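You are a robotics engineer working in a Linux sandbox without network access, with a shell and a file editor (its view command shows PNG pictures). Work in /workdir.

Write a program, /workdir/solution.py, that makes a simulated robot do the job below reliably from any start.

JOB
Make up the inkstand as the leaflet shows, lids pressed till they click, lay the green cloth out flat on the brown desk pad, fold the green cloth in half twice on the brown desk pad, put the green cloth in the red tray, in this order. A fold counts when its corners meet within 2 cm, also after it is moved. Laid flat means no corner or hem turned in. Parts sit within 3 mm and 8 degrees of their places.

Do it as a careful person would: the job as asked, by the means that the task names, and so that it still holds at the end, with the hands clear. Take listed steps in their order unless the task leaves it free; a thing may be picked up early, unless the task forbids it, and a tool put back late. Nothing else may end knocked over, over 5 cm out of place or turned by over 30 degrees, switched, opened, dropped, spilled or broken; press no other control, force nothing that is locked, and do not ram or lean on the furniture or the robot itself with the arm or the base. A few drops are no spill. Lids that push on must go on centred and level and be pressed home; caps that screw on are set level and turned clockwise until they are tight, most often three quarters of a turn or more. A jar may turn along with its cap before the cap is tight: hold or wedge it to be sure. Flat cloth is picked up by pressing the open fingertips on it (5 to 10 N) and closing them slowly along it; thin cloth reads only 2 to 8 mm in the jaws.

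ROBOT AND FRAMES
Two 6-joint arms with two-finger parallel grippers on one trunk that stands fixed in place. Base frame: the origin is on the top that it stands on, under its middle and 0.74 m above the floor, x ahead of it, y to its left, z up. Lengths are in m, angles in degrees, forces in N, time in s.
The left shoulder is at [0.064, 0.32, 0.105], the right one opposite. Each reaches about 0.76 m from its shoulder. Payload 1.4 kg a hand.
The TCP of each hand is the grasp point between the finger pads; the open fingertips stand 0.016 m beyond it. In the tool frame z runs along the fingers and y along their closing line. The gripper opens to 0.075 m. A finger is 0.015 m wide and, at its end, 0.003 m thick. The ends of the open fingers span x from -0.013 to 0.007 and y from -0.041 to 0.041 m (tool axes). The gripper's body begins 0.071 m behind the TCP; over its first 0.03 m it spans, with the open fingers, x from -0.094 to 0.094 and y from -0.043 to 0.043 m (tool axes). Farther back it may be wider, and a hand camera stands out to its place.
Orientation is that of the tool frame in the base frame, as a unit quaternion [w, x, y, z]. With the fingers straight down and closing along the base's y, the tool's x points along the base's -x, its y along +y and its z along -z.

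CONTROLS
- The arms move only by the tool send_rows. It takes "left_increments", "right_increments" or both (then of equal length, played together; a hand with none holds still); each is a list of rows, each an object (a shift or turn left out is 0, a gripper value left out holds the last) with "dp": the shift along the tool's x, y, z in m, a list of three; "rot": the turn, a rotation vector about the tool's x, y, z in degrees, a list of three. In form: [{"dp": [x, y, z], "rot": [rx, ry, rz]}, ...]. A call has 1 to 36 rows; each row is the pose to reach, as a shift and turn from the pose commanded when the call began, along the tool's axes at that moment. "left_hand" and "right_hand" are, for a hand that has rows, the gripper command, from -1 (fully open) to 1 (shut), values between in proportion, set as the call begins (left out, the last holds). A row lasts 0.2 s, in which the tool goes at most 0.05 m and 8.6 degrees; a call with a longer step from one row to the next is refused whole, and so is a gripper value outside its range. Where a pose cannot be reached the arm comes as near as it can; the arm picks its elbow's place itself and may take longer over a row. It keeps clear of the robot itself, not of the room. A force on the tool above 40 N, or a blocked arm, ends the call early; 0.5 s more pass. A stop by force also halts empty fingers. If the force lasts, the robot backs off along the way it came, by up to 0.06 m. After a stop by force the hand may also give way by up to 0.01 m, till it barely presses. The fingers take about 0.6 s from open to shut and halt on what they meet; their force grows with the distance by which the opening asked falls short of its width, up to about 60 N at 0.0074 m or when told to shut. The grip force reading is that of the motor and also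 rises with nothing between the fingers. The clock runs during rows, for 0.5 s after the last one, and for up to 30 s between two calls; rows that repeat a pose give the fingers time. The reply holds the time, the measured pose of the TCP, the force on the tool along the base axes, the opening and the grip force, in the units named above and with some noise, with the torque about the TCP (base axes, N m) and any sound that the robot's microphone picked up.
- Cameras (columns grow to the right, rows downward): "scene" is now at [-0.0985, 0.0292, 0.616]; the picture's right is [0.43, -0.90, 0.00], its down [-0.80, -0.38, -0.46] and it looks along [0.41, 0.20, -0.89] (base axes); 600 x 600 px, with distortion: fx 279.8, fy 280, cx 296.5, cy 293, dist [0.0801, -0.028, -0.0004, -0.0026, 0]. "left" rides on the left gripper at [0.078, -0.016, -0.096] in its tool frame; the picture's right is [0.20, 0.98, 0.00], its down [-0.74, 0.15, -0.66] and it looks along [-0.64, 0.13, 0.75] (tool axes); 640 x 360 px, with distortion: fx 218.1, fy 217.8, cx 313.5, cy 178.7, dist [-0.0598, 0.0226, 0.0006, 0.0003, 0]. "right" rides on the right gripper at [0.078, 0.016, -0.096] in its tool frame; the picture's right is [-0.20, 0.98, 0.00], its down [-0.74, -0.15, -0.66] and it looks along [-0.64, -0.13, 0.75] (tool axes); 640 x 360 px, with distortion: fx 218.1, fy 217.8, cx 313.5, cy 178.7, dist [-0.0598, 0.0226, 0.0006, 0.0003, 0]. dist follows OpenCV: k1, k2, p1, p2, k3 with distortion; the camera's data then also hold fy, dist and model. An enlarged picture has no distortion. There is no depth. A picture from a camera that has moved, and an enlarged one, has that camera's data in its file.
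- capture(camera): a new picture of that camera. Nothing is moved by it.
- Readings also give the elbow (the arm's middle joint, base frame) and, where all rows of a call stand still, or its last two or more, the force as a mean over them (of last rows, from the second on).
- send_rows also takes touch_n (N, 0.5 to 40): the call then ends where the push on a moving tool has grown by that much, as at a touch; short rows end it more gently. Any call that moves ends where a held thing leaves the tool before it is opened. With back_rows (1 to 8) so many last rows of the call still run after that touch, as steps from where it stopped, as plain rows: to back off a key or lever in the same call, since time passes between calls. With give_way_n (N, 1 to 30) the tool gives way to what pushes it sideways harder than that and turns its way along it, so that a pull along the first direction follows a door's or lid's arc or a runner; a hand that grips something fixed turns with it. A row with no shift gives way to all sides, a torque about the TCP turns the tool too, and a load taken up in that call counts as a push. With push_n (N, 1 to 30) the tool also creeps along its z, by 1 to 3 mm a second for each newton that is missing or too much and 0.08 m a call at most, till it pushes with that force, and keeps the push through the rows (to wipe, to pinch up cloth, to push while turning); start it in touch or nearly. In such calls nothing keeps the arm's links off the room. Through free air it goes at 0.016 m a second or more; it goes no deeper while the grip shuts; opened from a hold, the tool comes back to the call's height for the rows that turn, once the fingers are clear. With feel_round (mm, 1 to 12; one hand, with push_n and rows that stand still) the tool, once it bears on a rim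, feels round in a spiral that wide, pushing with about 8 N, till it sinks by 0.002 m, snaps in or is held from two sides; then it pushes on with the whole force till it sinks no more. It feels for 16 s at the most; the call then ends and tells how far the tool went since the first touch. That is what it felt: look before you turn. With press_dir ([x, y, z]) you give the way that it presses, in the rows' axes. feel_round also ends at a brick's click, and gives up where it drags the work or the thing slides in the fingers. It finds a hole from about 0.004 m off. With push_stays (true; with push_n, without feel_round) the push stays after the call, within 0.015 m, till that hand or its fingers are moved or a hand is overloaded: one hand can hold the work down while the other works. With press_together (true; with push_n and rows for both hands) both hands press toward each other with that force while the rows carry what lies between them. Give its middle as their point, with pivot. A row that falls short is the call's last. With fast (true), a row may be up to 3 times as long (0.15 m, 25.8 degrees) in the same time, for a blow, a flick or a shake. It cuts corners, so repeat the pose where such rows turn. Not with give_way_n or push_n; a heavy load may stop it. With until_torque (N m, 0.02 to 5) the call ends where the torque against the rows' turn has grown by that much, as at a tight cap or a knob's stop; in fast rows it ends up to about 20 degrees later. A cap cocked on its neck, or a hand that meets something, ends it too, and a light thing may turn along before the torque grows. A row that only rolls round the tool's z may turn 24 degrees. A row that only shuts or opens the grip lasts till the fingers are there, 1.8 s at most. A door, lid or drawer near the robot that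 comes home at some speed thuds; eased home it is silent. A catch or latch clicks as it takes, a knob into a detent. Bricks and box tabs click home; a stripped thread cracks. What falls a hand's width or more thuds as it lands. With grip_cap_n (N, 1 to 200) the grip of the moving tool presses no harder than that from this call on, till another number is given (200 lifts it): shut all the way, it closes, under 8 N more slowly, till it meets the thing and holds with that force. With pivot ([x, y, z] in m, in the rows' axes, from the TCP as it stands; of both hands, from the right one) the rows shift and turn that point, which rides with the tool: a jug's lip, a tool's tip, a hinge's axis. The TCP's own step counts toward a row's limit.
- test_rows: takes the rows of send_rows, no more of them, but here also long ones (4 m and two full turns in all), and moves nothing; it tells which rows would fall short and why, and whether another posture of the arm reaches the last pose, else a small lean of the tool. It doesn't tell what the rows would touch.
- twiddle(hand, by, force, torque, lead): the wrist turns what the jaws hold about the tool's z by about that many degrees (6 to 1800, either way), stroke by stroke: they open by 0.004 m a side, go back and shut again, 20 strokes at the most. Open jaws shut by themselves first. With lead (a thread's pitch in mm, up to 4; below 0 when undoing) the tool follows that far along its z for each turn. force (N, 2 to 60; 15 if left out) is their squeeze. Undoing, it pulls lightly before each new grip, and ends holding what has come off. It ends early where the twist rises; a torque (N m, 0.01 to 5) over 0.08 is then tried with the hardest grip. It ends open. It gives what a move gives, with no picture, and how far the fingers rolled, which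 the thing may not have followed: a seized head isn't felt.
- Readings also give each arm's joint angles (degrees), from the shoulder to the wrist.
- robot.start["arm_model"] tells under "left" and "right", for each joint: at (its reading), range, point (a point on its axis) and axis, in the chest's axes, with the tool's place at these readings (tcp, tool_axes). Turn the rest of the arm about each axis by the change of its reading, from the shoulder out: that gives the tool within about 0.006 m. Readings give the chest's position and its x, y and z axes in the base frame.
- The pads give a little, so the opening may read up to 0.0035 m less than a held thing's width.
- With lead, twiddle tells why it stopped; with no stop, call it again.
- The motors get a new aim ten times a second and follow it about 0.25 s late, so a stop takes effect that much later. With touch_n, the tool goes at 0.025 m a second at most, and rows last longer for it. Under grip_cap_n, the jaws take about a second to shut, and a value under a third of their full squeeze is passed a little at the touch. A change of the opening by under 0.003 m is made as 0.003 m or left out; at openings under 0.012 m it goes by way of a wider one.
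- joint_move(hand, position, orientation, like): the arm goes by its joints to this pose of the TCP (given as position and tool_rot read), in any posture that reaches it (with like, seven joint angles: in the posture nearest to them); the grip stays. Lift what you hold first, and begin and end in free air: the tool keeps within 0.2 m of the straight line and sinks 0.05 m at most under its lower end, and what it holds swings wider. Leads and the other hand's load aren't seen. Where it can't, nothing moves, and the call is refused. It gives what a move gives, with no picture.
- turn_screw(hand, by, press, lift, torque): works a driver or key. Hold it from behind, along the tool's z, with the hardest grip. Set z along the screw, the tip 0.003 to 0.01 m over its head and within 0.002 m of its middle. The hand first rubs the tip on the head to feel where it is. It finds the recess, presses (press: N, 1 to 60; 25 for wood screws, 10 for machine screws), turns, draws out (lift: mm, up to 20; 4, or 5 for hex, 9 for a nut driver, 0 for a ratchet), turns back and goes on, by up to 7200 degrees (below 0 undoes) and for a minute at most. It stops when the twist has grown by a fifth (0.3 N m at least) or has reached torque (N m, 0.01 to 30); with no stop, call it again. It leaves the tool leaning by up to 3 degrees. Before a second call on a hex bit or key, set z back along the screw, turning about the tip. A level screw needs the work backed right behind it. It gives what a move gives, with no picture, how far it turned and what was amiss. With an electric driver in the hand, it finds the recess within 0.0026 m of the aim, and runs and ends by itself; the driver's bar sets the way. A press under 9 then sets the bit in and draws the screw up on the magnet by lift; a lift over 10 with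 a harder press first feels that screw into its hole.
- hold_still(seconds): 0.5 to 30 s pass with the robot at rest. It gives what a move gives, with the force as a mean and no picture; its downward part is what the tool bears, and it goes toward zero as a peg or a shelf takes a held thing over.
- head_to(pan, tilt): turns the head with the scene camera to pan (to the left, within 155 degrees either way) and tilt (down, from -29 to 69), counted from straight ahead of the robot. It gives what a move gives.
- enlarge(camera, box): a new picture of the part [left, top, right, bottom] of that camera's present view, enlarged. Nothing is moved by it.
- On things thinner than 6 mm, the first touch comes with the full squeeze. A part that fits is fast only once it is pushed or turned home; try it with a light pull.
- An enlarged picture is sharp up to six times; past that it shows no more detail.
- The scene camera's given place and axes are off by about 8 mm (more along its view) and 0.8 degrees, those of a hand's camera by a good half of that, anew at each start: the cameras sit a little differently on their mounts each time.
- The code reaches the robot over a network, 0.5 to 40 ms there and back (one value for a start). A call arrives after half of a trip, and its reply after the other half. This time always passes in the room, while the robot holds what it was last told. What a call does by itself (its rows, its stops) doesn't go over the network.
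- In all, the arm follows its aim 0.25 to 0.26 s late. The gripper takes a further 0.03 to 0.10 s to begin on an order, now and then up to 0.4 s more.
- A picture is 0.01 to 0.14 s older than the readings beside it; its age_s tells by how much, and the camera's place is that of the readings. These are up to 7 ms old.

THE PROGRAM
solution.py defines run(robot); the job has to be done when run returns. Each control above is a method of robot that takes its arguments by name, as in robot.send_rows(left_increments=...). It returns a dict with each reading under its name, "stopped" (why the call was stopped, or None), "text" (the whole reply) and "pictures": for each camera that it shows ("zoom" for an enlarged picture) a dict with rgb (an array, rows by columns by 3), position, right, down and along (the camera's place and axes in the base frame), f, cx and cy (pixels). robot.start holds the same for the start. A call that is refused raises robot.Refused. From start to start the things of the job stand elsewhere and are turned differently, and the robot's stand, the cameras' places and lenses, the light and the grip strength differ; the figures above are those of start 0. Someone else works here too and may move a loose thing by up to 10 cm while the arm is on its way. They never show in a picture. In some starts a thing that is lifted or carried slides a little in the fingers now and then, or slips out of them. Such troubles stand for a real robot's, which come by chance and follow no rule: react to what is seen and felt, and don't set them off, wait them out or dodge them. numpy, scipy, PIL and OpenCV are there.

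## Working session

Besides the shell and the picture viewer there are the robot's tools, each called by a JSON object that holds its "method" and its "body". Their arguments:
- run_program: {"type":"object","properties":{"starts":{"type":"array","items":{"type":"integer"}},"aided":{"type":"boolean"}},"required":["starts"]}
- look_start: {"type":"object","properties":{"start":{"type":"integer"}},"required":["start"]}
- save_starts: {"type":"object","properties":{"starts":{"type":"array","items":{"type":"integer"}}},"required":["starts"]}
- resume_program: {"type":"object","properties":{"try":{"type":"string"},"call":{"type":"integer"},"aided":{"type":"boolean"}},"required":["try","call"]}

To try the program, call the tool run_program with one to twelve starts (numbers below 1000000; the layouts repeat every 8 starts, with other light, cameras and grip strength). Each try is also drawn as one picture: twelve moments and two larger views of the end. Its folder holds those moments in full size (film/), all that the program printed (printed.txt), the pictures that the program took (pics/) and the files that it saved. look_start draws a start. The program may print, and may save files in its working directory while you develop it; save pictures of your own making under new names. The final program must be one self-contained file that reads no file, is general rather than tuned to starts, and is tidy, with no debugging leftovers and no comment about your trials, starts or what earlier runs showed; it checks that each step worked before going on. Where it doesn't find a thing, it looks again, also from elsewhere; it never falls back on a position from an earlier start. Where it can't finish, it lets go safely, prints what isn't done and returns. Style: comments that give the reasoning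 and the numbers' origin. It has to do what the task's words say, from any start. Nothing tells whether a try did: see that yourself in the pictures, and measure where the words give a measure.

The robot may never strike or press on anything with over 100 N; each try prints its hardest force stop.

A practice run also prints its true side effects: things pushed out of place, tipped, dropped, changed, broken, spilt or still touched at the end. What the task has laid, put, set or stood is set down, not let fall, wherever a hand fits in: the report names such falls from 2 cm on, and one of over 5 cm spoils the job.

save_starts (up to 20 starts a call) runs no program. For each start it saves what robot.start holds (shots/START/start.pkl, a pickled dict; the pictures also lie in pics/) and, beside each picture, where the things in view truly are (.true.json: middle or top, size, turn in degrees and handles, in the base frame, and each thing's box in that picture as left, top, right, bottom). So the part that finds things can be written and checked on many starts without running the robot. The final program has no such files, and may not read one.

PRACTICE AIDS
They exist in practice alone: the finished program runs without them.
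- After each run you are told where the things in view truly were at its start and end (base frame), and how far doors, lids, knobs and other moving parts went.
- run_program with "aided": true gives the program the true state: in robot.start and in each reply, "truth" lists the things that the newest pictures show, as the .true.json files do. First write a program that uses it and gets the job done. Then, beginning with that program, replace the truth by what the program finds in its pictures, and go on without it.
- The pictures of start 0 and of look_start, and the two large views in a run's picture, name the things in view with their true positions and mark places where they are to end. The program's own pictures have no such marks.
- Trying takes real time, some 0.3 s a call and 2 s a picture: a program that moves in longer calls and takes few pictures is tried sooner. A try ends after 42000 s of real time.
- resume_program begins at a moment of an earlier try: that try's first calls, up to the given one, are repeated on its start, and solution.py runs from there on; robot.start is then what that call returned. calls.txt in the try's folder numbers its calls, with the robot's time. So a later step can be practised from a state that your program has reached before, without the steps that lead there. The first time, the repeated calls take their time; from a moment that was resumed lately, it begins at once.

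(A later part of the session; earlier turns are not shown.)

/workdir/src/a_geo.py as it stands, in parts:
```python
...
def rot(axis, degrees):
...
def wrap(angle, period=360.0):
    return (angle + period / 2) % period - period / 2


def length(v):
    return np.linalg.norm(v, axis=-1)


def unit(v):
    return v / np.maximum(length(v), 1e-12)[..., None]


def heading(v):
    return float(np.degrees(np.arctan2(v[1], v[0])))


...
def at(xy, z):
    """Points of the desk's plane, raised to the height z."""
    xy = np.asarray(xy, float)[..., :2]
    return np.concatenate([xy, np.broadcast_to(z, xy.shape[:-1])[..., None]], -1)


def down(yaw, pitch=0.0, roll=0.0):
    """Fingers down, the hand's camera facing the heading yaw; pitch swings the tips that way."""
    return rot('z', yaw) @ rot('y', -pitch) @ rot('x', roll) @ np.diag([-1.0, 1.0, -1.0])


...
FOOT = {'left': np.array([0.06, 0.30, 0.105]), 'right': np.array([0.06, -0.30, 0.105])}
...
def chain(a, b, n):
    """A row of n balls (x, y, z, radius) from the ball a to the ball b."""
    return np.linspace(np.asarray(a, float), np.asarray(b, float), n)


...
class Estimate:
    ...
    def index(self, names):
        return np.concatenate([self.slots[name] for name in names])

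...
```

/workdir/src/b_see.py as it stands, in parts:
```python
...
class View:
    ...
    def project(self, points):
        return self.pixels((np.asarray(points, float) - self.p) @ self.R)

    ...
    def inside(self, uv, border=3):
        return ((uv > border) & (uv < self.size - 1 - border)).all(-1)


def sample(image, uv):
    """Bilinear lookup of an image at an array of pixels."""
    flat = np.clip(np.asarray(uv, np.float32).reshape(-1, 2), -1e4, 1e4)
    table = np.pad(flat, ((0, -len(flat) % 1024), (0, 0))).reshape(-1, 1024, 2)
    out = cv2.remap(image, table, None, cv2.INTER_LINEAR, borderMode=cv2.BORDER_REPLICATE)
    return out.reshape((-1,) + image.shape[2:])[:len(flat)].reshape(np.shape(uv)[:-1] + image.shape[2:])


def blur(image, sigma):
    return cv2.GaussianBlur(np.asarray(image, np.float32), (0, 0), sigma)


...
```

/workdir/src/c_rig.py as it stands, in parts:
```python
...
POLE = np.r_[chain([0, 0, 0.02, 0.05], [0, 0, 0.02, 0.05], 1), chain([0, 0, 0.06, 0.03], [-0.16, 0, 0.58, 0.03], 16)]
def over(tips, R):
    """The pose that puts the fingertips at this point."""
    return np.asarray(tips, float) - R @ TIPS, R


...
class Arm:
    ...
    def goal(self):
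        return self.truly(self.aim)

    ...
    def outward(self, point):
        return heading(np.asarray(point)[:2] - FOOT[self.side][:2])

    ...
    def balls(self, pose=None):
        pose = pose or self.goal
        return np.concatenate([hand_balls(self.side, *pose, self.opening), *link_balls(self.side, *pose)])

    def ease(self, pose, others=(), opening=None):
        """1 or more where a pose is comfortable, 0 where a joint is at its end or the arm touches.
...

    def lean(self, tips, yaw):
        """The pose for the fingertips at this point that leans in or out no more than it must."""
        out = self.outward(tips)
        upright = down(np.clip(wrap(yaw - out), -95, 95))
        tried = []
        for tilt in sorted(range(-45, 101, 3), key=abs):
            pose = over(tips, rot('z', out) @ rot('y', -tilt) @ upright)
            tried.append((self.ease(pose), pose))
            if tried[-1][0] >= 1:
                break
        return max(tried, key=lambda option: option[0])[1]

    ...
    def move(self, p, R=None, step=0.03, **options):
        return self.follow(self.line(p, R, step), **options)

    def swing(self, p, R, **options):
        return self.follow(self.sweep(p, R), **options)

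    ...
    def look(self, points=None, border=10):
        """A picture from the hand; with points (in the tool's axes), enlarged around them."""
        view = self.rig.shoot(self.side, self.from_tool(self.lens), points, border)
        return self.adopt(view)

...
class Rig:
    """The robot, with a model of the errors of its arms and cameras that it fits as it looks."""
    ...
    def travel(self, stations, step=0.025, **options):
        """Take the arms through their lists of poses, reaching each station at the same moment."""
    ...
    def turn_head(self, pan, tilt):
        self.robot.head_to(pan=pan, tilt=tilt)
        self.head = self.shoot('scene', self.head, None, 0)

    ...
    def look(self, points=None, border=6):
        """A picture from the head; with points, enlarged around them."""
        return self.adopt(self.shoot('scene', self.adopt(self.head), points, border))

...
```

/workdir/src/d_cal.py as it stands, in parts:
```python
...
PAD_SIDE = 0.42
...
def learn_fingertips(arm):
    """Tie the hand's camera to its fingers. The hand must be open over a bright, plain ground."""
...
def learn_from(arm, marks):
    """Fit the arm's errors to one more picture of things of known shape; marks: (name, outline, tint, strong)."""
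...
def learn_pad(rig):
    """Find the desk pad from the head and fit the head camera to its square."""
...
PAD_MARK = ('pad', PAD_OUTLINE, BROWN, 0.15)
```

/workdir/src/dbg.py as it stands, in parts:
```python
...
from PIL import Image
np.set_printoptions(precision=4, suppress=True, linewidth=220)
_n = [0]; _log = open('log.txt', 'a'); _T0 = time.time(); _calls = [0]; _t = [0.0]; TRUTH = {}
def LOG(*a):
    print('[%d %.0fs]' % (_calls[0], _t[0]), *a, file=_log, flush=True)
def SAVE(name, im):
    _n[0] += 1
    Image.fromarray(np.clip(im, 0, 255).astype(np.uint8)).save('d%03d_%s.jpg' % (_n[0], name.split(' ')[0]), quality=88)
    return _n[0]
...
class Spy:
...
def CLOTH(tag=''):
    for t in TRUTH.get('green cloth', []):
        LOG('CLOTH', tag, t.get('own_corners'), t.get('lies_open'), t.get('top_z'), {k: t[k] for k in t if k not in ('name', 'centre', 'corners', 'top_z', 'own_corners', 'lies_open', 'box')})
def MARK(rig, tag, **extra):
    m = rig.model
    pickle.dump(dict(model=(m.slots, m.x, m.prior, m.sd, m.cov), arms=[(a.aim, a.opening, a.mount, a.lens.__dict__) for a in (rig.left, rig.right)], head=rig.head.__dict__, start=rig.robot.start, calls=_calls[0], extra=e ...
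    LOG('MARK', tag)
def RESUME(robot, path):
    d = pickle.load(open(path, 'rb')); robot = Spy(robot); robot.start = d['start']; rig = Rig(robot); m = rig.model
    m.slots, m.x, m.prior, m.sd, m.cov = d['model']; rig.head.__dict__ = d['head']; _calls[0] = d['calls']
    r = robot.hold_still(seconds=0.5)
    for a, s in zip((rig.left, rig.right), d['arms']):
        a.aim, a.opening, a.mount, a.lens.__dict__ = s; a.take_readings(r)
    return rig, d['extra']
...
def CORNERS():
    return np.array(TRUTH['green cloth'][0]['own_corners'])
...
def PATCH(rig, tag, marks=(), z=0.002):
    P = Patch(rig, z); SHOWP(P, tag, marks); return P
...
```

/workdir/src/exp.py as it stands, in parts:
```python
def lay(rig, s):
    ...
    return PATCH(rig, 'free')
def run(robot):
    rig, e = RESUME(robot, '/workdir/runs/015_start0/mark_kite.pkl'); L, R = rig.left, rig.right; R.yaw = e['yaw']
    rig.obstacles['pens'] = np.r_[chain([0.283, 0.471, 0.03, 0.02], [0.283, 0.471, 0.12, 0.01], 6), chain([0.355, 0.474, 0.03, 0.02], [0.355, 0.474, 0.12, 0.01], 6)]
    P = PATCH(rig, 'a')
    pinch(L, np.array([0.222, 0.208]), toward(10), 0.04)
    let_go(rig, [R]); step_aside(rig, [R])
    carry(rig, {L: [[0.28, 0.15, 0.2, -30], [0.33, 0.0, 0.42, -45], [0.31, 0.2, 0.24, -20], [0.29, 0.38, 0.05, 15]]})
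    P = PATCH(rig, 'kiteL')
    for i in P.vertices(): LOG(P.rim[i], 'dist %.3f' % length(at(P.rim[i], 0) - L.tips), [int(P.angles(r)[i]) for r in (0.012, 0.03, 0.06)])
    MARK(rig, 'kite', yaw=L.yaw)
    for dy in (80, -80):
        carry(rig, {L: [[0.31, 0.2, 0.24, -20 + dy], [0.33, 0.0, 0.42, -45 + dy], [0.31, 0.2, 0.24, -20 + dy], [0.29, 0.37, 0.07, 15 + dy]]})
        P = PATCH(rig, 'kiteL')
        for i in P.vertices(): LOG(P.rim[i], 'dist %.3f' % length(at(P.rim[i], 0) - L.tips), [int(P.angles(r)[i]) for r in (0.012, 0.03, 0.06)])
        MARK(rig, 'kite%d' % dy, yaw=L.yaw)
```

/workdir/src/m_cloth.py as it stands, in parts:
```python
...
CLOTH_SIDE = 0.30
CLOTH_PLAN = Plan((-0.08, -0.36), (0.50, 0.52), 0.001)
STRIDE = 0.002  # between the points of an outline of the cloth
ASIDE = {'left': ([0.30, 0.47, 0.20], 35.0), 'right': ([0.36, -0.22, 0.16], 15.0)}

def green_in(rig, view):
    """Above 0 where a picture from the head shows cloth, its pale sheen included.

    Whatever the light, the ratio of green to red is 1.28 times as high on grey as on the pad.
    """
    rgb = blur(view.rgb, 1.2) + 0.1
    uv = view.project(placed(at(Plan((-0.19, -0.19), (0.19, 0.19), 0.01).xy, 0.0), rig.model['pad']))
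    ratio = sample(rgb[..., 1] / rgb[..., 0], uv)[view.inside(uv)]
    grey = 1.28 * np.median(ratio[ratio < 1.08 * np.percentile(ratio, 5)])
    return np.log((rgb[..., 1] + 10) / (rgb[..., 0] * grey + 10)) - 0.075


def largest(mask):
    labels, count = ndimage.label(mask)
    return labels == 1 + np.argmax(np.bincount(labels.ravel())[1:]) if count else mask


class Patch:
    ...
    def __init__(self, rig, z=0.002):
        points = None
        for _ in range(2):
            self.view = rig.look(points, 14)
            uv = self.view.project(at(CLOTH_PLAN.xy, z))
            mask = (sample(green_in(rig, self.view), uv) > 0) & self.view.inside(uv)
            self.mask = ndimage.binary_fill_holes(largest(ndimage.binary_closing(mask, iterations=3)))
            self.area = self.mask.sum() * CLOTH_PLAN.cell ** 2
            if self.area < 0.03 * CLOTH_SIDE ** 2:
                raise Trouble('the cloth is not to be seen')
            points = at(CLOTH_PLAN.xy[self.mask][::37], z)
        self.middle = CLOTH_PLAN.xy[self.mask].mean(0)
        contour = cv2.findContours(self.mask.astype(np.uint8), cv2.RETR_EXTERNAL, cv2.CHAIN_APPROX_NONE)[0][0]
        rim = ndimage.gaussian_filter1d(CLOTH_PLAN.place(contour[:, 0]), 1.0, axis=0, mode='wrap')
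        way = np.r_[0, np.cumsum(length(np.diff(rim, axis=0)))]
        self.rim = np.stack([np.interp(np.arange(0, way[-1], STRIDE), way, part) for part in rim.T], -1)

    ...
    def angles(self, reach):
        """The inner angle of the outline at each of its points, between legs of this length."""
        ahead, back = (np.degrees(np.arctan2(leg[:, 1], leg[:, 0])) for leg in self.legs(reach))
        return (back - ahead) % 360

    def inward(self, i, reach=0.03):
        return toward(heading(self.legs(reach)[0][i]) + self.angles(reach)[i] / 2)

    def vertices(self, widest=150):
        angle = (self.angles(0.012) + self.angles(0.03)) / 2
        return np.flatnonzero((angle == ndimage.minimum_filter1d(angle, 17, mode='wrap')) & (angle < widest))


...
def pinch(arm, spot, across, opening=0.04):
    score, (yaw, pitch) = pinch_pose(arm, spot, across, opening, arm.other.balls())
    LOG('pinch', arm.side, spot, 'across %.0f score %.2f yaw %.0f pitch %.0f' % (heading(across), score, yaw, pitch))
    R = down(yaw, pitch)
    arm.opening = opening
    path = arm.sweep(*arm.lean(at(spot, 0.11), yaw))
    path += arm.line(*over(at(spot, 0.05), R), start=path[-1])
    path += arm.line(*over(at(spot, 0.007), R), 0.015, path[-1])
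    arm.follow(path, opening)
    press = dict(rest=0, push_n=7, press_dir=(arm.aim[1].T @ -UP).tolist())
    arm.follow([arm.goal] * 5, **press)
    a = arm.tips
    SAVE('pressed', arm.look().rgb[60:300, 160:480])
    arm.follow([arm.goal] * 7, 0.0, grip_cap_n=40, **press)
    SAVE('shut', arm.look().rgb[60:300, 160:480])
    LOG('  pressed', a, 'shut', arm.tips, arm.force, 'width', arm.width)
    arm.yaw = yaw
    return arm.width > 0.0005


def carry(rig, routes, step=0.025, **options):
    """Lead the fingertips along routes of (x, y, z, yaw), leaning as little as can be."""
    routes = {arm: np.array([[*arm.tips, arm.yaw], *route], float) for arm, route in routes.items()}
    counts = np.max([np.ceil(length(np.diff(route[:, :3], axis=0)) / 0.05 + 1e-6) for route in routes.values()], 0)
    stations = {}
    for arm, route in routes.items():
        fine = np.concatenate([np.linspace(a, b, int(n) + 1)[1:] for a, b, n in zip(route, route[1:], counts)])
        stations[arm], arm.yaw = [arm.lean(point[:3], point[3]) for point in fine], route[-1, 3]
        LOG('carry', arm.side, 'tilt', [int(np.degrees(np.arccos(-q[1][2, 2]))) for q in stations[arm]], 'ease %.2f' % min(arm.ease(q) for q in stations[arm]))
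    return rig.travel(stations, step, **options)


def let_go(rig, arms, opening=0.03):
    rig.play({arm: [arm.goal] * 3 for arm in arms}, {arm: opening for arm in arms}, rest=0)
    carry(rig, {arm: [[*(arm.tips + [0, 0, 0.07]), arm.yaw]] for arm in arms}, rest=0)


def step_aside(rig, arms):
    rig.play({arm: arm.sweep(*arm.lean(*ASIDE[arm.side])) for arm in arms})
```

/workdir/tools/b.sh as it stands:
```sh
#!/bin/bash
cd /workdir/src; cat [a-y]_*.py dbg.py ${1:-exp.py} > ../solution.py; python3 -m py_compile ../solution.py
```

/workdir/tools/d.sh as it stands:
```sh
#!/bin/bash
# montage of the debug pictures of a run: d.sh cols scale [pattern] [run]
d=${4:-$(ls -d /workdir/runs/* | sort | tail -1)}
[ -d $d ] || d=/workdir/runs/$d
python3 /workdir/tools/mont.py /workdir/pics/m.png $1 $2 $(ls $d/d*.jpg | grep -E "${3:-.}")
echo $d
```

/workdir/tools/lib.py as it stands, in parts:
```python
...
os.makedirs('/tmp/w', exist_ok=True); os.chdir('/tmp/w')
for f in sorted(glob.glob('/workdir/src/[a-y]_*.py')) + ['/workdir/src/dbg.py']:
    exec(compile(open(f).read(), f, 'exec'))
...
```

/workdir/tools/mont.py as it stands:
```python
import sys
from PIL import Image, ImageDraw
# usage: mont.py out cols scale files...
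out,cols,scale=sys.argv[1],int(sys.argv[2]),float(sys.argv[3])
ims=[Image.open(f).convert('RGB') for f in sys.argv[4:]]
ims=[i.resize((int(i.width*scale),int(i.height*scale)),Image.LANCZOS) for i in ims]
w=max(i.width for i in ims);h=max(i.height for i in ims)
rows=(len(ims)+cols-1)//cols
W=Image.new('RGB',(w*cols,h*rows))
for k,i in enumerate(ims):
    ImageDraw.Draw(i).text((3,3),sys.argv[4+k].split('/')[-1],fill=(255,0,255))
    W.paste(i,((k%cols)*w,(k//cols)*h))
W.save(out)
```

```bash
cd /workdir && d=$(tools/d.sh 3 0.9); cut -c1-300 $d/log.txt; tail -1 $d/calls.txt; tail -5 $d/printed.txt
```

```text
[74 119s] CLOTH 1 a area 0.36 [[0.335, 0.164, 0.01], [0.198, 0.205, 0.001], [0.322, 0.017, 0.003], [0.318, -0.057, 0.03]] 0.31 0.087 {}
[74 119s] pinch left [0.222 0.208] across 10 score 0.98 yaw -82 pitch 0
[79 129s]   pressed [0.2207 0.2078 0.0003] shut [0.2204 0.2092 0.0003] [-0.6 -2.8  8.8] width 0.0025
[80 131s] carry right tilt [0, 3] ease 1.09
[82 134s] carry left tilt [0, 0, 3, 11, 21, 26, 36, 42, 48, 57, 63, 57, 50, 45, 39, 36, 29, 24, 14, 8, 0, 0, 0] ease 1.02
[86 145s] CLOTH 4 kiteL area 0.31 [[0.298, 0.288, 0.006], [0.291, 0.369, 0.04], [0.36, 0.266, 0.001], [0.372, 0.13, 0.001]] 0.26 0.079 {}
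[86 145s] [0.2754 0.227 ] dist 0.160 [114, 115, 117]
[86 145s] [0.3019 0.1951] dist 0.190 [113, 161, 166]
[86 145s] [0.3718 0.1298] dist 0.266 [111, 94, 68]
[86 145s] [0.4119 0.4284] dist 0.140 [117, 101, 83]
[86 145s] [0.3244 0.4118] dist 0.068 [66, 131, 138]
[86 145s] [0.2921 0.3793] dist 0.049 [145, 138, 115]
[86 145s] [0.2971 0.3329] dist 0.067 [148, 144, 177]
[86 145s] [0.2812 0.2725] dist 0.117 [150, 145, 140]
[86 145s] MARK kite
[86 145s] carry left tilt [0, 0, 8, 14, 21, 26, 32, 36, 42, 45, 50, 57, 50, 45, 42, 36, 32, 26, 21, 14, 6, 0, 0] ease 1.06
[90 156s] CLOTH 5 kiteL area 0.29 [[0.245, 0.286, 0.001], [0.3, 0.373, 0.066], [0.321, 0.3, 0.001], [0.412, 0.207, 0.005]] 0.25 0.099 {}
[90 156s] [0.2492 0.289 ] dist 0.114 [40, 56, 133]
[90 156s] [0.2754 0.2349] dist 0.152 [113, 108, 110]
[90 156s] [0.3281 0.2204] dist 0.169 [109, 165, 185]
[90 156s] [0.3636 0.2066] dist 0.192 [144, 146, 153]
[90 156s] [0.4151 0.2063] dist 0.217 [99, 90, 64]
[90 156s] [0.3618 0.4228] dist 0.114 [60, 64, 122]
[90 156s] [0.3464 0.4827] dist 0.145 [68, 48, 38]
[90 156s] [0.2293 0.3639] dist 0.092 [134, 125, 122]
[90 156s] MARK kite80
[90 156s] carry left tilt [0, 6, 14, 21, 26, 32, 36, 42, 48, 50, 57, 50, 48, 42, 36, 32, 26, 21, 14, 6, 0, 0] ease 1.03
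[95 171s] CLOTH 6 kiteL area 0.42 [[0.304, 0.228, 0.001], [0.279, 0.37, 0.057], [0.316, 0.176, 0.001], [0.221, 0.07, 0.001]] 0.34 0.097 {}
[95 171s] [0.2208 0.0706] dist 0.315 [108, 98, 74]
[95 171s] [0.3813 0.3824] dist 0.116 [121, 111, 125]
[95 171s] [0.3382 0.4298] dist 0.104 [34, 24, 40]
[95 171s] [0.3194 0.4005] dist 0.081 [112, 123, 134]
[95 171s] [0.207  0.1864] dist 0.213 [129, 126, 125]
[95 171s] MARK kite-80
95 171.0 s enlarge
```

View /workdir/pics/m.png

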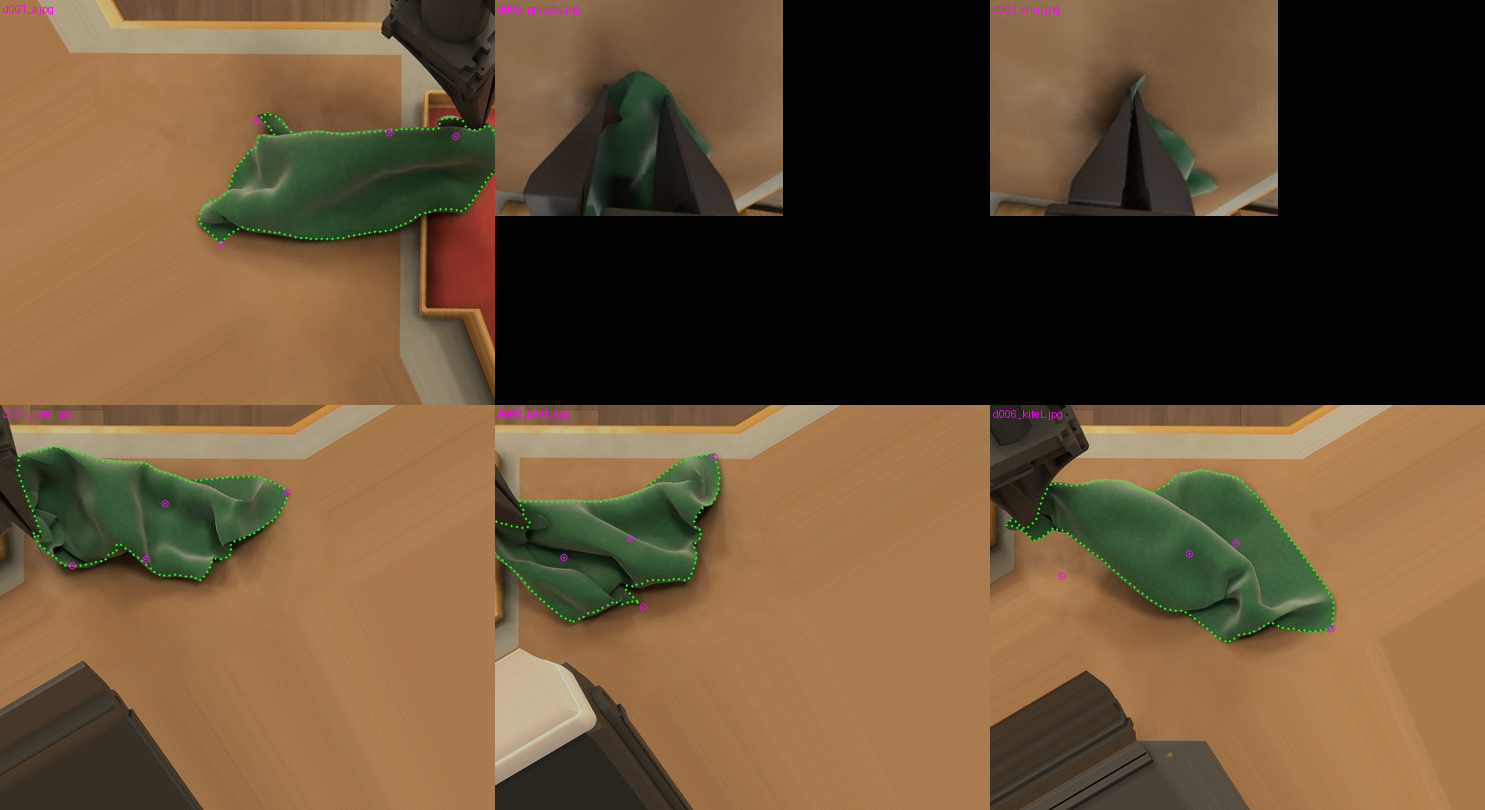

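```bash
cd /workdir && python3 - <<'EOF'
s=open('/workdir/src/exp.py').read()
s=s[:s.index('def run(')]+'''def run(robot):
    rig, e = RESUME(robot, '/workdir/runs/010_start0/mark_cal.pkl'); L, R = rig.left, rig.right
    rig.obstacles['pens'] = np.r_[chain([0.283, 0.471, 0.03, 0.02], [0.283, 0.471, 0.12, 0.01], 6), chain([0.355, 0.474, 0.03, 0.02], [0.355, 0.474, 0.12, 0.01], 6)]
    step_aside(rig, [L, R])
    P = PATCH(rig, 'a')
    for i in P.vertices(): LOG(P.rim[i], [int(P.angles(r)[i]) for r in (0.012, 0.03, 0.06)])
    V = P.vertices(); i0, i3 = (V[np.argmin(length(P.rim[V] - c[:2]))] for c in CORNERS()[[0, 3]])
    pinch(R, P.rim[i0] + 0.026 * P.inward(i0), P.inward(i0))
    R.move(*over(R.tips + [0, 0, 0.01], down(100, 55)))
    pinch(L, P.rim[i3] + 0.026 * P.inward(i3), P.inward(i3))
    d = wrap(90 - heading(L.tips - R.tips)); s = length(L.tips - R.tips); LOG(d, s, L.yaw, R.yaw)
    rig.travel({L: [over([0.18, 0.17, 0.08], down(L.yaw))], R: [over([0.30, 0.10, 0.08], down(80, 45))]})
    carry(rig, {L: [[0.34, 0.24, 0.3, L.yaw + d]], R: [[0.34, 0.08, 0.3, R.yaw + d]]})
    B = np.array([[0.36, 0.35, 0], [0.36, -0.03, 0.3], [0.36, 0.35, 0.3], [0.36, -0.03, 0.]])
    for s in np.arange(0.18, 0.30, 0.01):
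        rig.travel({L: [over([0.34, 0.16 + s / 2, 0.3], L.goal[1])], R: [over([0.34, 0.16 - s / 2, 0.3], R.goal[1])]})
        LOG('s %.3f %.4f' % (s, length(L.tips - R.tips)), L.force, R.force, L.width, R.width)
        if abs(s - 0.22) < 0.001: SAVE('hang', rig.look(B).rgb[75:525])
        if R.force[1] - L.force[1] > 14: break
    SAVE('hang', rig.look(B).rgb[75:525]); CLOTH('hang')
    MARK(rig, 'hang', yaw=(L.yaw, R.yaw))
    lay(rig, s - 0.015)
    MARK(rig, 'laid')
'''
open('/workdir/src/exp.py','w').write(s)
EOF
tools/b.sh
```

```text
(no output)
```

{"method": "resume_program", "body": {"try": "010_start0", "call": 46, "aided": true}}

```text
start 0: the program crashed; ended at 115 s after 36 calls; force stops 0; side effects: signing cloth is still touched; picture: runs/017_start0/film.png
truly, at the start (base frame, m): inkstand base middle [0.11, 0.538, 0.015], turned 94.0 degrees; inkwell middle [0.278, 0.631, 0.027], turned 97.0 degrees; pen socket middle [0.375, 0.525, 0.022], turned 92.0 degrees; desk pen middle [0.355, 0.474, 0.066], turned 92.0 degrees; inkwell middle [0.35, 0.634, 0.027], turned 88.0 degrees; pen socket middle [0.259, 0.522, 0.022], turned 92.0 degrees; desk pen middle [0.283, 0.471, 0.066], turned 92.0 degrees; sand shaker middle [0.317, 0.524, 0.028], turned 92.0 degrees; inkwell lid middle [0.351, 0.574, 0.015], turned 92.0 degrees; inkwell lid middle [0.279, 0.571, 0.015], turned 92.0 degrees; green cloth middle [0.185, 0.217, 0.025], its own corners [[0.276, 0.157, 0.006], [0.256, 0.236, 0.001], [0.128, 0.3, 0.001], [0.152, 0.144, 0.001]], 18% lying open; brown desk pad top [0.2, 0.215, 0.0], turned 90.0 degrees; red tray inside top [0.235, -0.137, 0.005], turned 90.0 degrees; inkstand leaflet middle [-0.139, 0.569, 0.133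], turned 78.0 degrees; red tray middle [0.235, -0.137, 0.011], turned 90.0 degrees; inkstand parts tray middle [0.316, 0.558, 0.019], turned 92.0 degrees
truly, at the end (base frame, m): inkstand base middle [0.11, 0.538, 0.015], turned 94.0 degrees; inkwell middle [0.278, 0.631, 0.027], turned 97.0 degrees; pen socket middle [0.375, 0.525, 0.022], turned 92.0 degrees; desk pen middle [0.355, 0.474, 0.066], turned 92.0 degrees; inkwell middle [0.35, 0.634, 0.027], turned 88.0 degrees; pen socket middle [0.259, 0.522, 0.022], turned 92.0 degrees; desk pen middle [0.283, 0.471, 0.066], turned 92.0 degrees; sand shaker middle [0.317, 0.524, 0.028], turned 92.0 degrees; inkwell lid middle [0.351, 0.574, 0.015], turned 92.0 degrees; inkwell lid middle [0.279, 0.571, 0.015], turned 92.0 degrees; green cloth middle [0.264, 0.051, 0.011], its own corners [[0.131, 0.033, 0.015], [0.251, 0.016, 0.002], [0.476, 0.026, -0.013], [0.248, 0.009, 0.001]], 44% lying open; brown desk pad top [0.2, 0.215, 0.0], turned 90.0 degrees; red tray inside top [0.235, -0.137, 0.005], turned 90.0 degrees; red tray middle [0.235, -0.137, 0.011], turned 90.0 degrees; inkstand parts tray middle [0.316, 0.558, 0.019], turned 92.0 degrees; inkstand leaflet middle [-0.139, 0.569, 0.133], turned 78.0 degrees
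Traceback (most recent call last):
  File "solution.py", line 1011, in run
    lay(rig, s - 0.015)
    ~~~^^^^^^^^^^^^^^^^
  File "solution.py", line 987, in lay
    PATCH(rig, 'laid')
    ~~~~~^^^^^^^^^^^^^
  File "solution.py", line 969, in PATCH
    P = Patch(rig, z); SHOWP(P, tag, marks); return P
  File "solution.py", line 825, in __init__
    mask = (sample(green_in(rig, self.view), uv) > 0) & self.view.inside(uv)
                   ~~~~~~~~^^^^^^^^^^^^^^^^
  File "solution.py", line 808, in green_in
    grey = 1.28 * np.median(ratio[ratio < 1.08 * np.percentile(ratio, 5)])
                                                 ~~~~~~~~~~~~~^^^^^^^^^^
IndexError: index -1 is out of bounds for axis 0 with size 0
```

```bash
cd /workdir && d=$(tools/d.sh 4 0.8); cut -c1-300 $d/log.txt; tail -1 $d/calls.txt; tail -5 $d/printed.txt
```

```text
[50 72s] CLOTH 1 a area 0.18 [[0.276, 0.157, 0.006], [0.256, 0.236, 0.001], [0.128, 0.3, 0.001], [0.152, 0.144, 0.001]] 0.18 0.092 {}
[50 72s] [0.1336 0.1556] [130, 106, 83]
[50 72s] [0.1504 0.1452] [126, 103, 91]
[50 72s] [0.2829 0.163 ] [67, 63, 78]
[50 72s] [0.2051 0.2936] [124, 116, 117]
[50 72s] [0.1621 0.2883] [80, 147, 124]
[50 72s] [0.1282 0.2515] [131, 126, 133]
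[50 72s] pinch right [0.2636 0.1804] across 138 score 0.91 yaw 52 pitch 20
[55 82s]   pressed [0.2638 0.1806 0.0048] shut [0.2632 0.1854 0.0044] [-2.2 -3.6  6.6] width 0.0023
[56 85s] pinch left [0.1541 0.1709] across 82 score 0.73 yaw -16 pitch 35
[57 87s]    >> send_rows ['left hand out of reach, approached as far as the arm can: row 10 (row 10: the arm would meet the other arm; short by 0.013 m and 2.0 degrees)']
[61 92s]   pressed [0.2314 0.208  0.1264] shut [0.232  0.2083 0.1158] [ 0.  -0.5  2.5] width 0.0
[61 92s] -52.17264629326573 0.11321153167244628 -16.3934842195916 52.03550890572086
[62 94s]    >> send_rows ['left hand out of reach, approached as far as the arm can: row 4 (row 4: the arm would meet the other arm; short by 0.01 m and 2.0 degrees)']
[62 94s] carry left tilt [6, 14, 21, 26, 32, 39] ease 1.04
[62 94s] carry right tilt [14, 18, 24, 29, 36, 42] ease 1.06
[63 94s]    >> send_rows ['right hand out of reach, approached as far as the arm can: row 1 (row 1: the arm would meet the other arm; short by 0.003 m and 3.0 degrees)']
[64 96s]    >> send_rows ['left hand out of reach, approached as far as the arm can: row 4 (row 4: joint 4 at its end (1 is at the shoulder); short by 0.007 m and 0.0 degrees)']
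[64 96s] s 0.180 0.1246 [-2.5  0.3 -3. ] [-1.6 -0.6 -2.9] 0.0 0.0023
[65 96s]    >> send_rows ['left hand out of reach, approached as far as the arm can: row 1 (row 1: joint 4 at its end (1 is at the shoulder); short by 0.023 m and 0.0 degrees)']
[65 96s] s 0.190 0.1305 [-1.6  0.1 -1.9] [-3.3 -3.5 -3.1] 0.0 0.0023
[66 97s]    >> send_rows ['left hand out of reach, approached as far as the arm can: row 1 (row 1: joint 4 at its end (1 is at the shoulder); short by 0.023 m and 0.0 degrees)']
[66 97s] s 0.200 0.1380 [-1.7  0.4 -2.3] [-4.4 -4.8 -3.6] 0.0 0.0023
[67 98s]    >> send_rows ['left hand out of reach, approached as far as the arm can: row 1 (row 1: joint 4 at its end (1 is at the shoulder); short by 0.024 m and 0.0 degrees)']
[67 98s] s 0.210 0.1484 [-1.3  0.8 -1.7] [-2.6 -2.  -3.9] 0.0 0.0023
[68 99s]    >> send_rows ['left hand out of reach, approached as far as the arm can: row 1 (row 1: joint 4 at its end (1 is at the shoulder); short by 0.024 m and 0.0 degrees)']
[68 99s] s 0.220 0.1581 [ 0.3 -0.3 -0.2] [-3.2 -2.7 -3.4] 0.0 0.0023
[70 99s]    >> send_rows ['left hand out of reach, approached as far as the arm can: row 1 (row 1: joint 4 at its end (1 is at the shoulder); short by 0.024 m and 0.0 degrees)']
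[70 99s] s 0.230 0.1671 [-2.  -0.6 -1.7] [-4.2 -3.  -3.9] 0.0 0.0023
[71 100s]    >> send_rows ['left hand out of reach, approached as far as the arm can: row 1 (row 1: joint 4 at its end (1 is at the shoulder); short by 0.021 m and 0.0 degrees)']
[71 100s] s 0.240 0.1742 [-1.8 -0.1 -1.8] [-3.3 -2.8 -5. ] 0.0 0.0023
[72 101s]    >> send_rows ['left hand out of reach, approached as far as the arm can: row 1 (row 1: joint 4 at its end (1 is at the shoulder); short by 0.02 m and 0.0 degrees)']
[72 101s] s 0.250 0.1813 [-1.3  0.3  0.2] [-3.5 -2.5 -3.8] 0.0 0.0023
[73 102s]    >> send_rows ['left hand out of reach, approached as far as the arm can: row 1 (row 1: joint 4 at its end (1 is at the shoulder); short by 0.02 m and 0.0 degrees)']
[73 102s] s 0.260 0.1890 [-2.9  0.1 -1.9] [-0.2  0.2  0.4] 0.0 0.0023
[74 102s]    >> send_rows ['left hand out of reach, approached as far as the arm can: row 1 (row 1: joint 4 at its end (1 is at the shoulder); short by 0.02 m and 0.0 degrees)']
[74 102s] s 0.270 0.1958 [-1.6  0.4 -2.4] [0.5 1.  1.5] 0.0 0.0023
[75 103s]    >> send_rows ['left hand out of reach, approached as far as the arm can: row 1 (row 1: joint 4 at its end (1 is at the shoulder); short by 0.02 m and 0.0 degrees)']
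[75 103s] s 0.280 0.2018 [-3.7  1.3 -3.1] [-3.8 -2.5 -5.2] 0.0 0.0023
[76 104s]    >> send_rows ['left hand out of reach, approached as far as the arm can: row 1 (row 1: joint 4 at its end (1 is at the shoulder); short by 0.02 m and 0.0 degrees)']
[76 104s] s 0.290 0.2085 [-1.5  0.6 -1.7] [-1.8  0.2 -2.3] 0.0 0.0023
[77 104s] CLOTH hang [[0.332, 0.039, 0.263], [0.337, 0.001, 0.13], [0.24, 0.14, 0.001], [0.297, -0.058, 0.045]] 0.14 0.294 {}
[77 104s] MARK hang
[77 104s] carry left tilt [21, 26, 32, 36, 36, 36] ease 1.05
[77 104s] carry right tilt [36, 36, 36, 39, 42, 48] ease 1.29
[78 109s] [-2.7  0.  -2.6] [1.1 1.3 0.9] 0.0 0.0023
[79 109s] CLOTH hang [[0.44, 0.039, 0.299], [0.41, 0.004, 0.164], [0.462, 0.062, -0.03], [0.35, 0.037, 0.082]] 0.12 0.324 {}
[79 109s] carry left tilt [29, 21, 14, 11, 3, 0, 0, 0, 0, 24] ease 1.00
[79 109s] carry right tilt [39, 32, 24, 14, 8, 3, 0, 0, 0, 0] ease 1.08
82 114.6 s enlarge
                       weights=wgt)
    slices_having_nans = np.isnan(arr[-1, ...])
                                  ~~~^^^^^^^^^
IndexError: index -1 is out of bounds for axis 0 with size 0
```

View /workdir/pics/m.png

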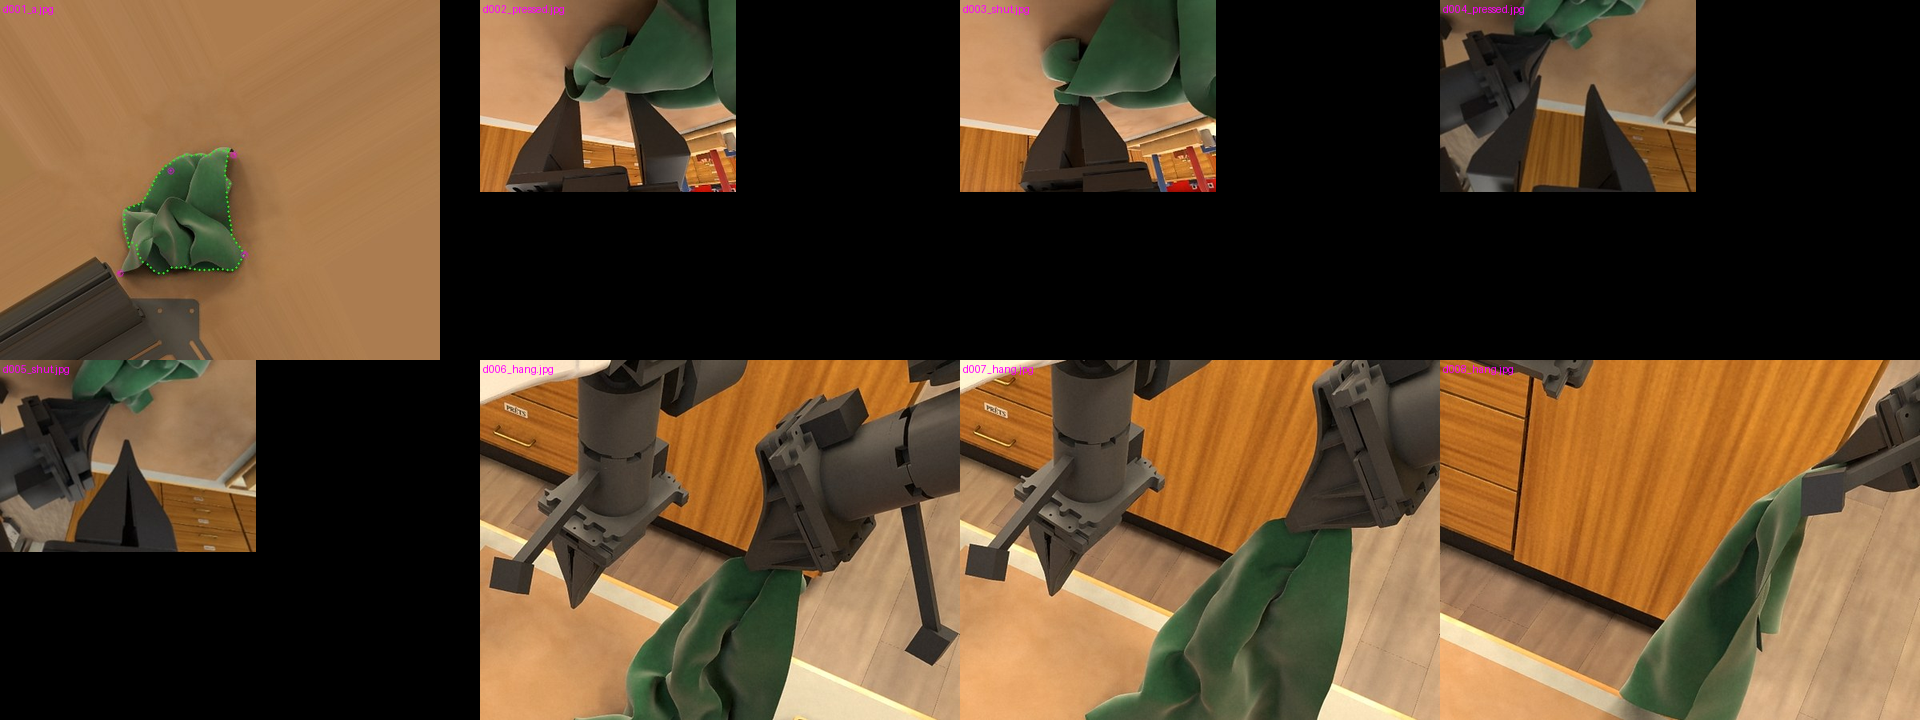

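```bash
cd /workdir && python3 - <<'EOF'
s=open('/workdir/src/m_cloth.py').read()
a=s.index('def green_in'); b=s.index('def largest')
s=s[:a]+'''def cloth_in(rig, view, z):
    """The cells of the plan that show cloth in a picture from the head.

    In any light, green is 1.26 times as high against red on grey things as on the pad, and 2 times
    on the cloth. Its sheen is grey, so grey counts where nothing but the pad could be in view.
    """
    uv = view.project(at(CLOTH_PLAN.xy, z))
    rgb, seen = sample(blur(view.rgb, 1.0), uv) + 0.1, view.inside(uv)
    robot = np.zeros(view.rgb.shape[:2], np.float32)
    for ball in np.r_[rig.left.balls(), rig.right.balls(), POLE[:8], FOOT_PLATE]:
        rim = view.project(ball[:3] + (ball[3] + 0.015) * unit(AROUND))
        cv2.fillConvexPoly(robot, cv2.convexHull(np.clip(rim, -9999, 9999).astype(np.int32)), 1.0)
    pad = rig.model['pad']
    bare = (np.abs((CLOTH_PLAN.xy - pad[:2]) @ rot('z', pad[2])[:2, :2]).max(-1) < PAD_SIDE / 2 - 0.006)
    bare &= seen & (sample(robot, uv) == 0)
    ratio = rgb[..., 1] / rgb[..., 0]
    if bare.any() and np.percentile(ratio[bare], 3) < 0.86:
        rig.pad_colour = np.median(rgb[bare & (ratio < 1.08 * np.percentile(ratio[bare], 3))], 0)
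    red, green, _ = rig.pad_colour
    sure = rgb[..., 1] > 1.40 * green / red * rgb[..., 0] + 1.5
    sheen = bare & (ratio > 1.16 * green / red) & (rgb[..., 0] < 0.8 * red)
    mask = ndimage.binary_opening(seen & (sure | sheen), iterations=1)
    return ndimage.binary_fill_holes(largest(ndimage.binary_closing(mask, iterations=2), sure))


'''+s[b:]
s=s.replace('''def largest(mask):
    labels, count = ndimage.label(mask)
    return labels == 1 + np.argmax(np.bincount(labels.ravel())[1:]) if count else mask
''','''def largest(mask, weight):
    labels, count = ndimage.label(mask)
    return labels == 1 + np.argmax(np.bincount(labels.ravel(), weight.ravel())[1:]) if count else mask
''')
s=s.replace('''            uv = self.view.project(at(CLOTH_PLAN.xy, z))
            mask = (sample(green_in(rig, self.view), uv) > 0) & self.view.inside(uv)
            self.mask = ndimage.binary_fill_holes(largest(ndimage.binary_closing(mask, iterations=3)))
''','''            self.mask = cloth_in(rig, self.view, z)
''')
s=s.replace('''STRIDE = ''','''FOOT_PLATE = np.concatenate([chain([x, 0.205, 0, 0.012], [x, 0.395, 0, 0.012], 12) for x in (0.035, 0.06, 0.082)])
AROUND = np.array([[x, y, z] for x in (-1, 0, 1) for y in (-1, 0, 1) for z in (-1, 0, 1) if x or y or z], float)
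STRIDE = ''')
s=s.replace('''def carry(rig, routes, step=0.025, **options):''','''def carry(rig, routes, step=0.025, tilt=0, **options):''').replace("arm.lean(point[:3], point[3]) for","arm.lean(point[:3], point[3], tilt) for")
s=s.replace('''        LOG('carry', arm.side, 'tilt', [int(np.degrees(np.arccos(-q[1][2, 2]))) for q in stations[arm]], 'ease %.2f' % min(arm.ease(q) for q in stations[arm]))
''','''        if min(arm.ease(q) for q in stations[arm]) < 1: LOG('carry', arm.side, 'tilt', [int(np.degrees(np.arccos(-q[1][2, 2]))) for q in stations[arm]], 'ease %.2f' % min(arm.ease(q) for q in stations[arm]))
''')
s=s.replace('''    SAVE('pressed', arm.look().rgb[60:300, 160:480])
''','').replace('''    SAVE('shut', arm.look().rgb[60:300, 160:480])
''','')
s=s.replace('''    def vertices(self''','''    def cornerness(self, i):
        """Up to 1 for a true corner lying flat: folds are rounded, and meet a hem at any angle."""
        near, far = self.angles(0.012)[i], self.angles(0.03)[i]
        square = np.exp(-((near - 97) / 22) ** 2 - ((far - 93) / 16) ** 2)
        return max(square, 0.4 * (near < 90 and far < 90))

    def vertices(self''')
s+='''

def pinch_corner(arm, patch, i):
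    return pinch(arm, patch.rim[i] + 0.026 * patch.inward(i), patch.inward(i))


def draw_out(arm):
    """Lift the cloth by one hand and let it trail down across the pad, toward that hand's side."""
    start, way, x = {'left': (-0.01, 1, 0.31), 'right': (0.31, -1, 0.28)}[arm.side]
    route = [[x, start + way * 0.41 * np.sin(a), 0.41 * np.cos(a)] for a in np.radians(np.linspace(0, 76, 8))]
    route = [[x, 0.17, 0.25]] + route
    carry(arm.rig, {arm: [[*point, arm.outward(point)] for point in route]}, 0.03, tilt=21)


def lay_down(rig, span):
    L, R = rig.left, rig.right
    d = wrap(90 - heading(L.tips - R.tips))
    now = length(L.tips - R.tips)
    middle = 0.165
    carry(rig, {arm: [[*(arm.tips + [0, 0, 0.1]), arm.yaw], [0.36, middle + k * now / 2, 0.31, arm.yaw + d]] for arm, k in ((L, 1), (R, -1))})
    pulls = []
    for s in np.arange(now - 0.01, span + 0.03, 0.01):
        carry(rig, {arm: [[0.36, middle + k * s / 2, 0.31, arm.yaw]] for arm, k in ((L, 1), (R, -1))})
        pulls.append((R.force[1] - L.force[1]) / 2)
        if pulls[-1] > pulls[0] + 6: break
    LOG('span', now, span, s, np.array(pulls), L.width, R.width)
    SAVE('hang', rig.look(np.array([[0.36, 0.38, 0], [0.36, -0.05, 0.3], [0.36, 0.38, 0.3], [0.36, -0.05, 0.]])).rgb[75:525, 25:575]); CLOTH('hang')
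    s -= 0.015
    way = [(0.45, 0.30), (0.43, 0.23), (0.30, 0.12), (0.20, 0.05), (0.14, 0.012)]
    middle = min(middle, 0.33 - s / 2)
    carry(rig, {arm: [[x, middle + k * s / 2, z + (0.03 if middle + k * s / 2 < 0.025 else 0), arm.yaw] for x, z in way] for arm, k in ((L, 1), (R, -1))})
    let_go(rig, [L, R])


def best_pair(rig, patch):
    best = (0.1, None)
    V = patch.vertices()
    for i in V:
        for j in V:
            a, b = patch.rim[i], patch.rim[j]
            if 0.2 < length(a - b) < 0.32 and length(b - FOOT['right'][:2]) < min(0.6, length(a - FOOT['right'][:2])):
                score = patch.cornerness(i) * patch.cornerness(j)
                if score > best[0]:
                    best = (score, (i, j))
    return best[1]


def spread_out(rig):
    L, R = rig.left, rig.right
    for _ in range(4):
        step_aside(rig, [L, R])
        patch = PATCH(rig, 'free')
        LOG([(patch.rim[i].round(3).tolist(), int(patch.angles(0.012)[i]), int(patch.angles(0.03)[i]), round(patch.cornerness(i), 2), round(length(CORNERS()[:, :2] - patch.rim[i]).min(), 3)) for i in patch.vertices(125)])
        MARK(rig, 'free%d' % _)
        if patch.area > 0.96 * CLOTH_SIDE ** 2:
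            return
        pair = best_pair(rig, patch) if patch.area > 0.3 * CLOTH_SIDE ** 2 else None
        if pair:
            pinch_corner(R, patch, pair[1]); pinch_corner(L, patch, pair[0])
            lay_down(rig, 0.26)
            continue
        i = max(patch.vertices(), key=lambda i: patch.cornerness(i) - (length(patch.rim[i] - FOOT['left'][:2]) < 0.11))
        arm = L
        pinch_corner(arm, patch, i)
        for k in range(3):
            draw_out(arm)
            patch = PATCH(rig, 'kite')
            V = patch.vertices(); far = length(at(patch.rim, 0) - arm.tips)
            LOG([(round(far[i], 3), int(patch.angles(0.012)[i]), int(patch.angles(0.03)[i]), round(patch.cornerness(i), 2), round(length(CORNERS()[:, :2] - patch.rim[i]).min(), 3)) for i in V if far[i] > 0.17])
            tip = max(V, key=lambda i: far[i] + 0.05 * patch.cornerness(i))
            if far[tip] > 0.34 or k == 2:
                side = [i for i in V if far[i] > 0.22 and length(patch.rim[i] - patch.rim[tip]) > 0.05] or [tip]
                i = max(side, key=lambda i: patch.cornerness(i) - patch.angles(0.03)[i] / 300)
                pinch_corner(arm.other, patch, i)
                lay_down(rig, far[i] + 0.02)
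                break
            pinch_corner(arm.other, patch, tip)
            let_go(rig, [arm]); step_aside(rig, [arm])
            arm = arm.other
    step_aside(rig, [L, R])
    patch = PATCH(rig, 'free')
'''
open('/workdir/src/m_cloth.py','w').write(s)
s=open('/workdir/src/c_rig.py').read()
s=s.replace("def lean(self, tips, yaw):","def lean(self, tips, yaw, wish=0):").replace("key=abs):","key=lambda tilt: abs(tilt - wish)):")
open('/workdir/src/c_rig.py','w').write(s)
s=open('/workdir/src/dbg.py').read()
s=s.replace("np.set_printoptions(precision=4, suppress=True, linewidth=220)","np.set_printoptions(precision=4, suppress=True, linewidth=220, legacy='1.25')")
open('/workdir/src/dbg.py','w').write(s)
EOF
cat > src/x_tmp.py <<'EOF'
def calibrate(rig):
    L, R = rig.left, rig.right
    rig.turn_head(30, 60)
    learn_pad(rig)
    R.swing([0.36, -0.03, 0.17], down(50, 25))
    R.swing([0.33, 0.03, 0.12], down(85, 15))
    learn_fingertips(R)
    for p, o in [([0.33, 0.03, 0.12], (85, 15)), ([0.30, -0.06, 0.15], (70, 5)), ([0.20, -0.04, 0.15], (120, 5)), ([0.28, 0.04, 0.14], (10, 5, 15)), ([0.32, 0.06, 0.22], (60, 30)), ([0.34, 0.16, 0.12], (60, 30)), ([0.33, -0.05, 0.10], (140, 0, -15))]:
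        R.swing(p, down(*o)); learn_from(R, [PAD_MARK])
    R.swing([0.38, -0.25, 0.15], down(10, 10))
    L.swing([0.2, 0.55, 0.2], down(20, 25))
    L.swing([0.33, 0.33, 0.2], down(0, 25))
    L.swing([0.33, 0.28, 0.12], down(-85))
    learn_fingertips(L)
    for p, o in [([0.33, 0.28, 0.12], (-85, 0)), ([0.31, 0.12, 0.13], (-45, 5)), ([0.28, 0.22, 0.16], (0, 5)), ([0.31, 0.33, 0.15], (45, 5)), ([0.18, 0.10, 0.14], (-100, 10))]:
        L.swing(p, down(*o)); learn_from(L, [PAD_MARK])
    L.swing([0.33, 0.33, 0.2], down(0, 25))
EOF
cat > src/exp.py <<'EOF'
def DEBUG_FIT(name, fit): pass
def run(robot):
    rig = Rig(Spy(robot)); calibrate(rig); MARK(rig, 'cal')
    spread_out(rig)
EOF
tools/b.sh
```

```text
(no output)
```

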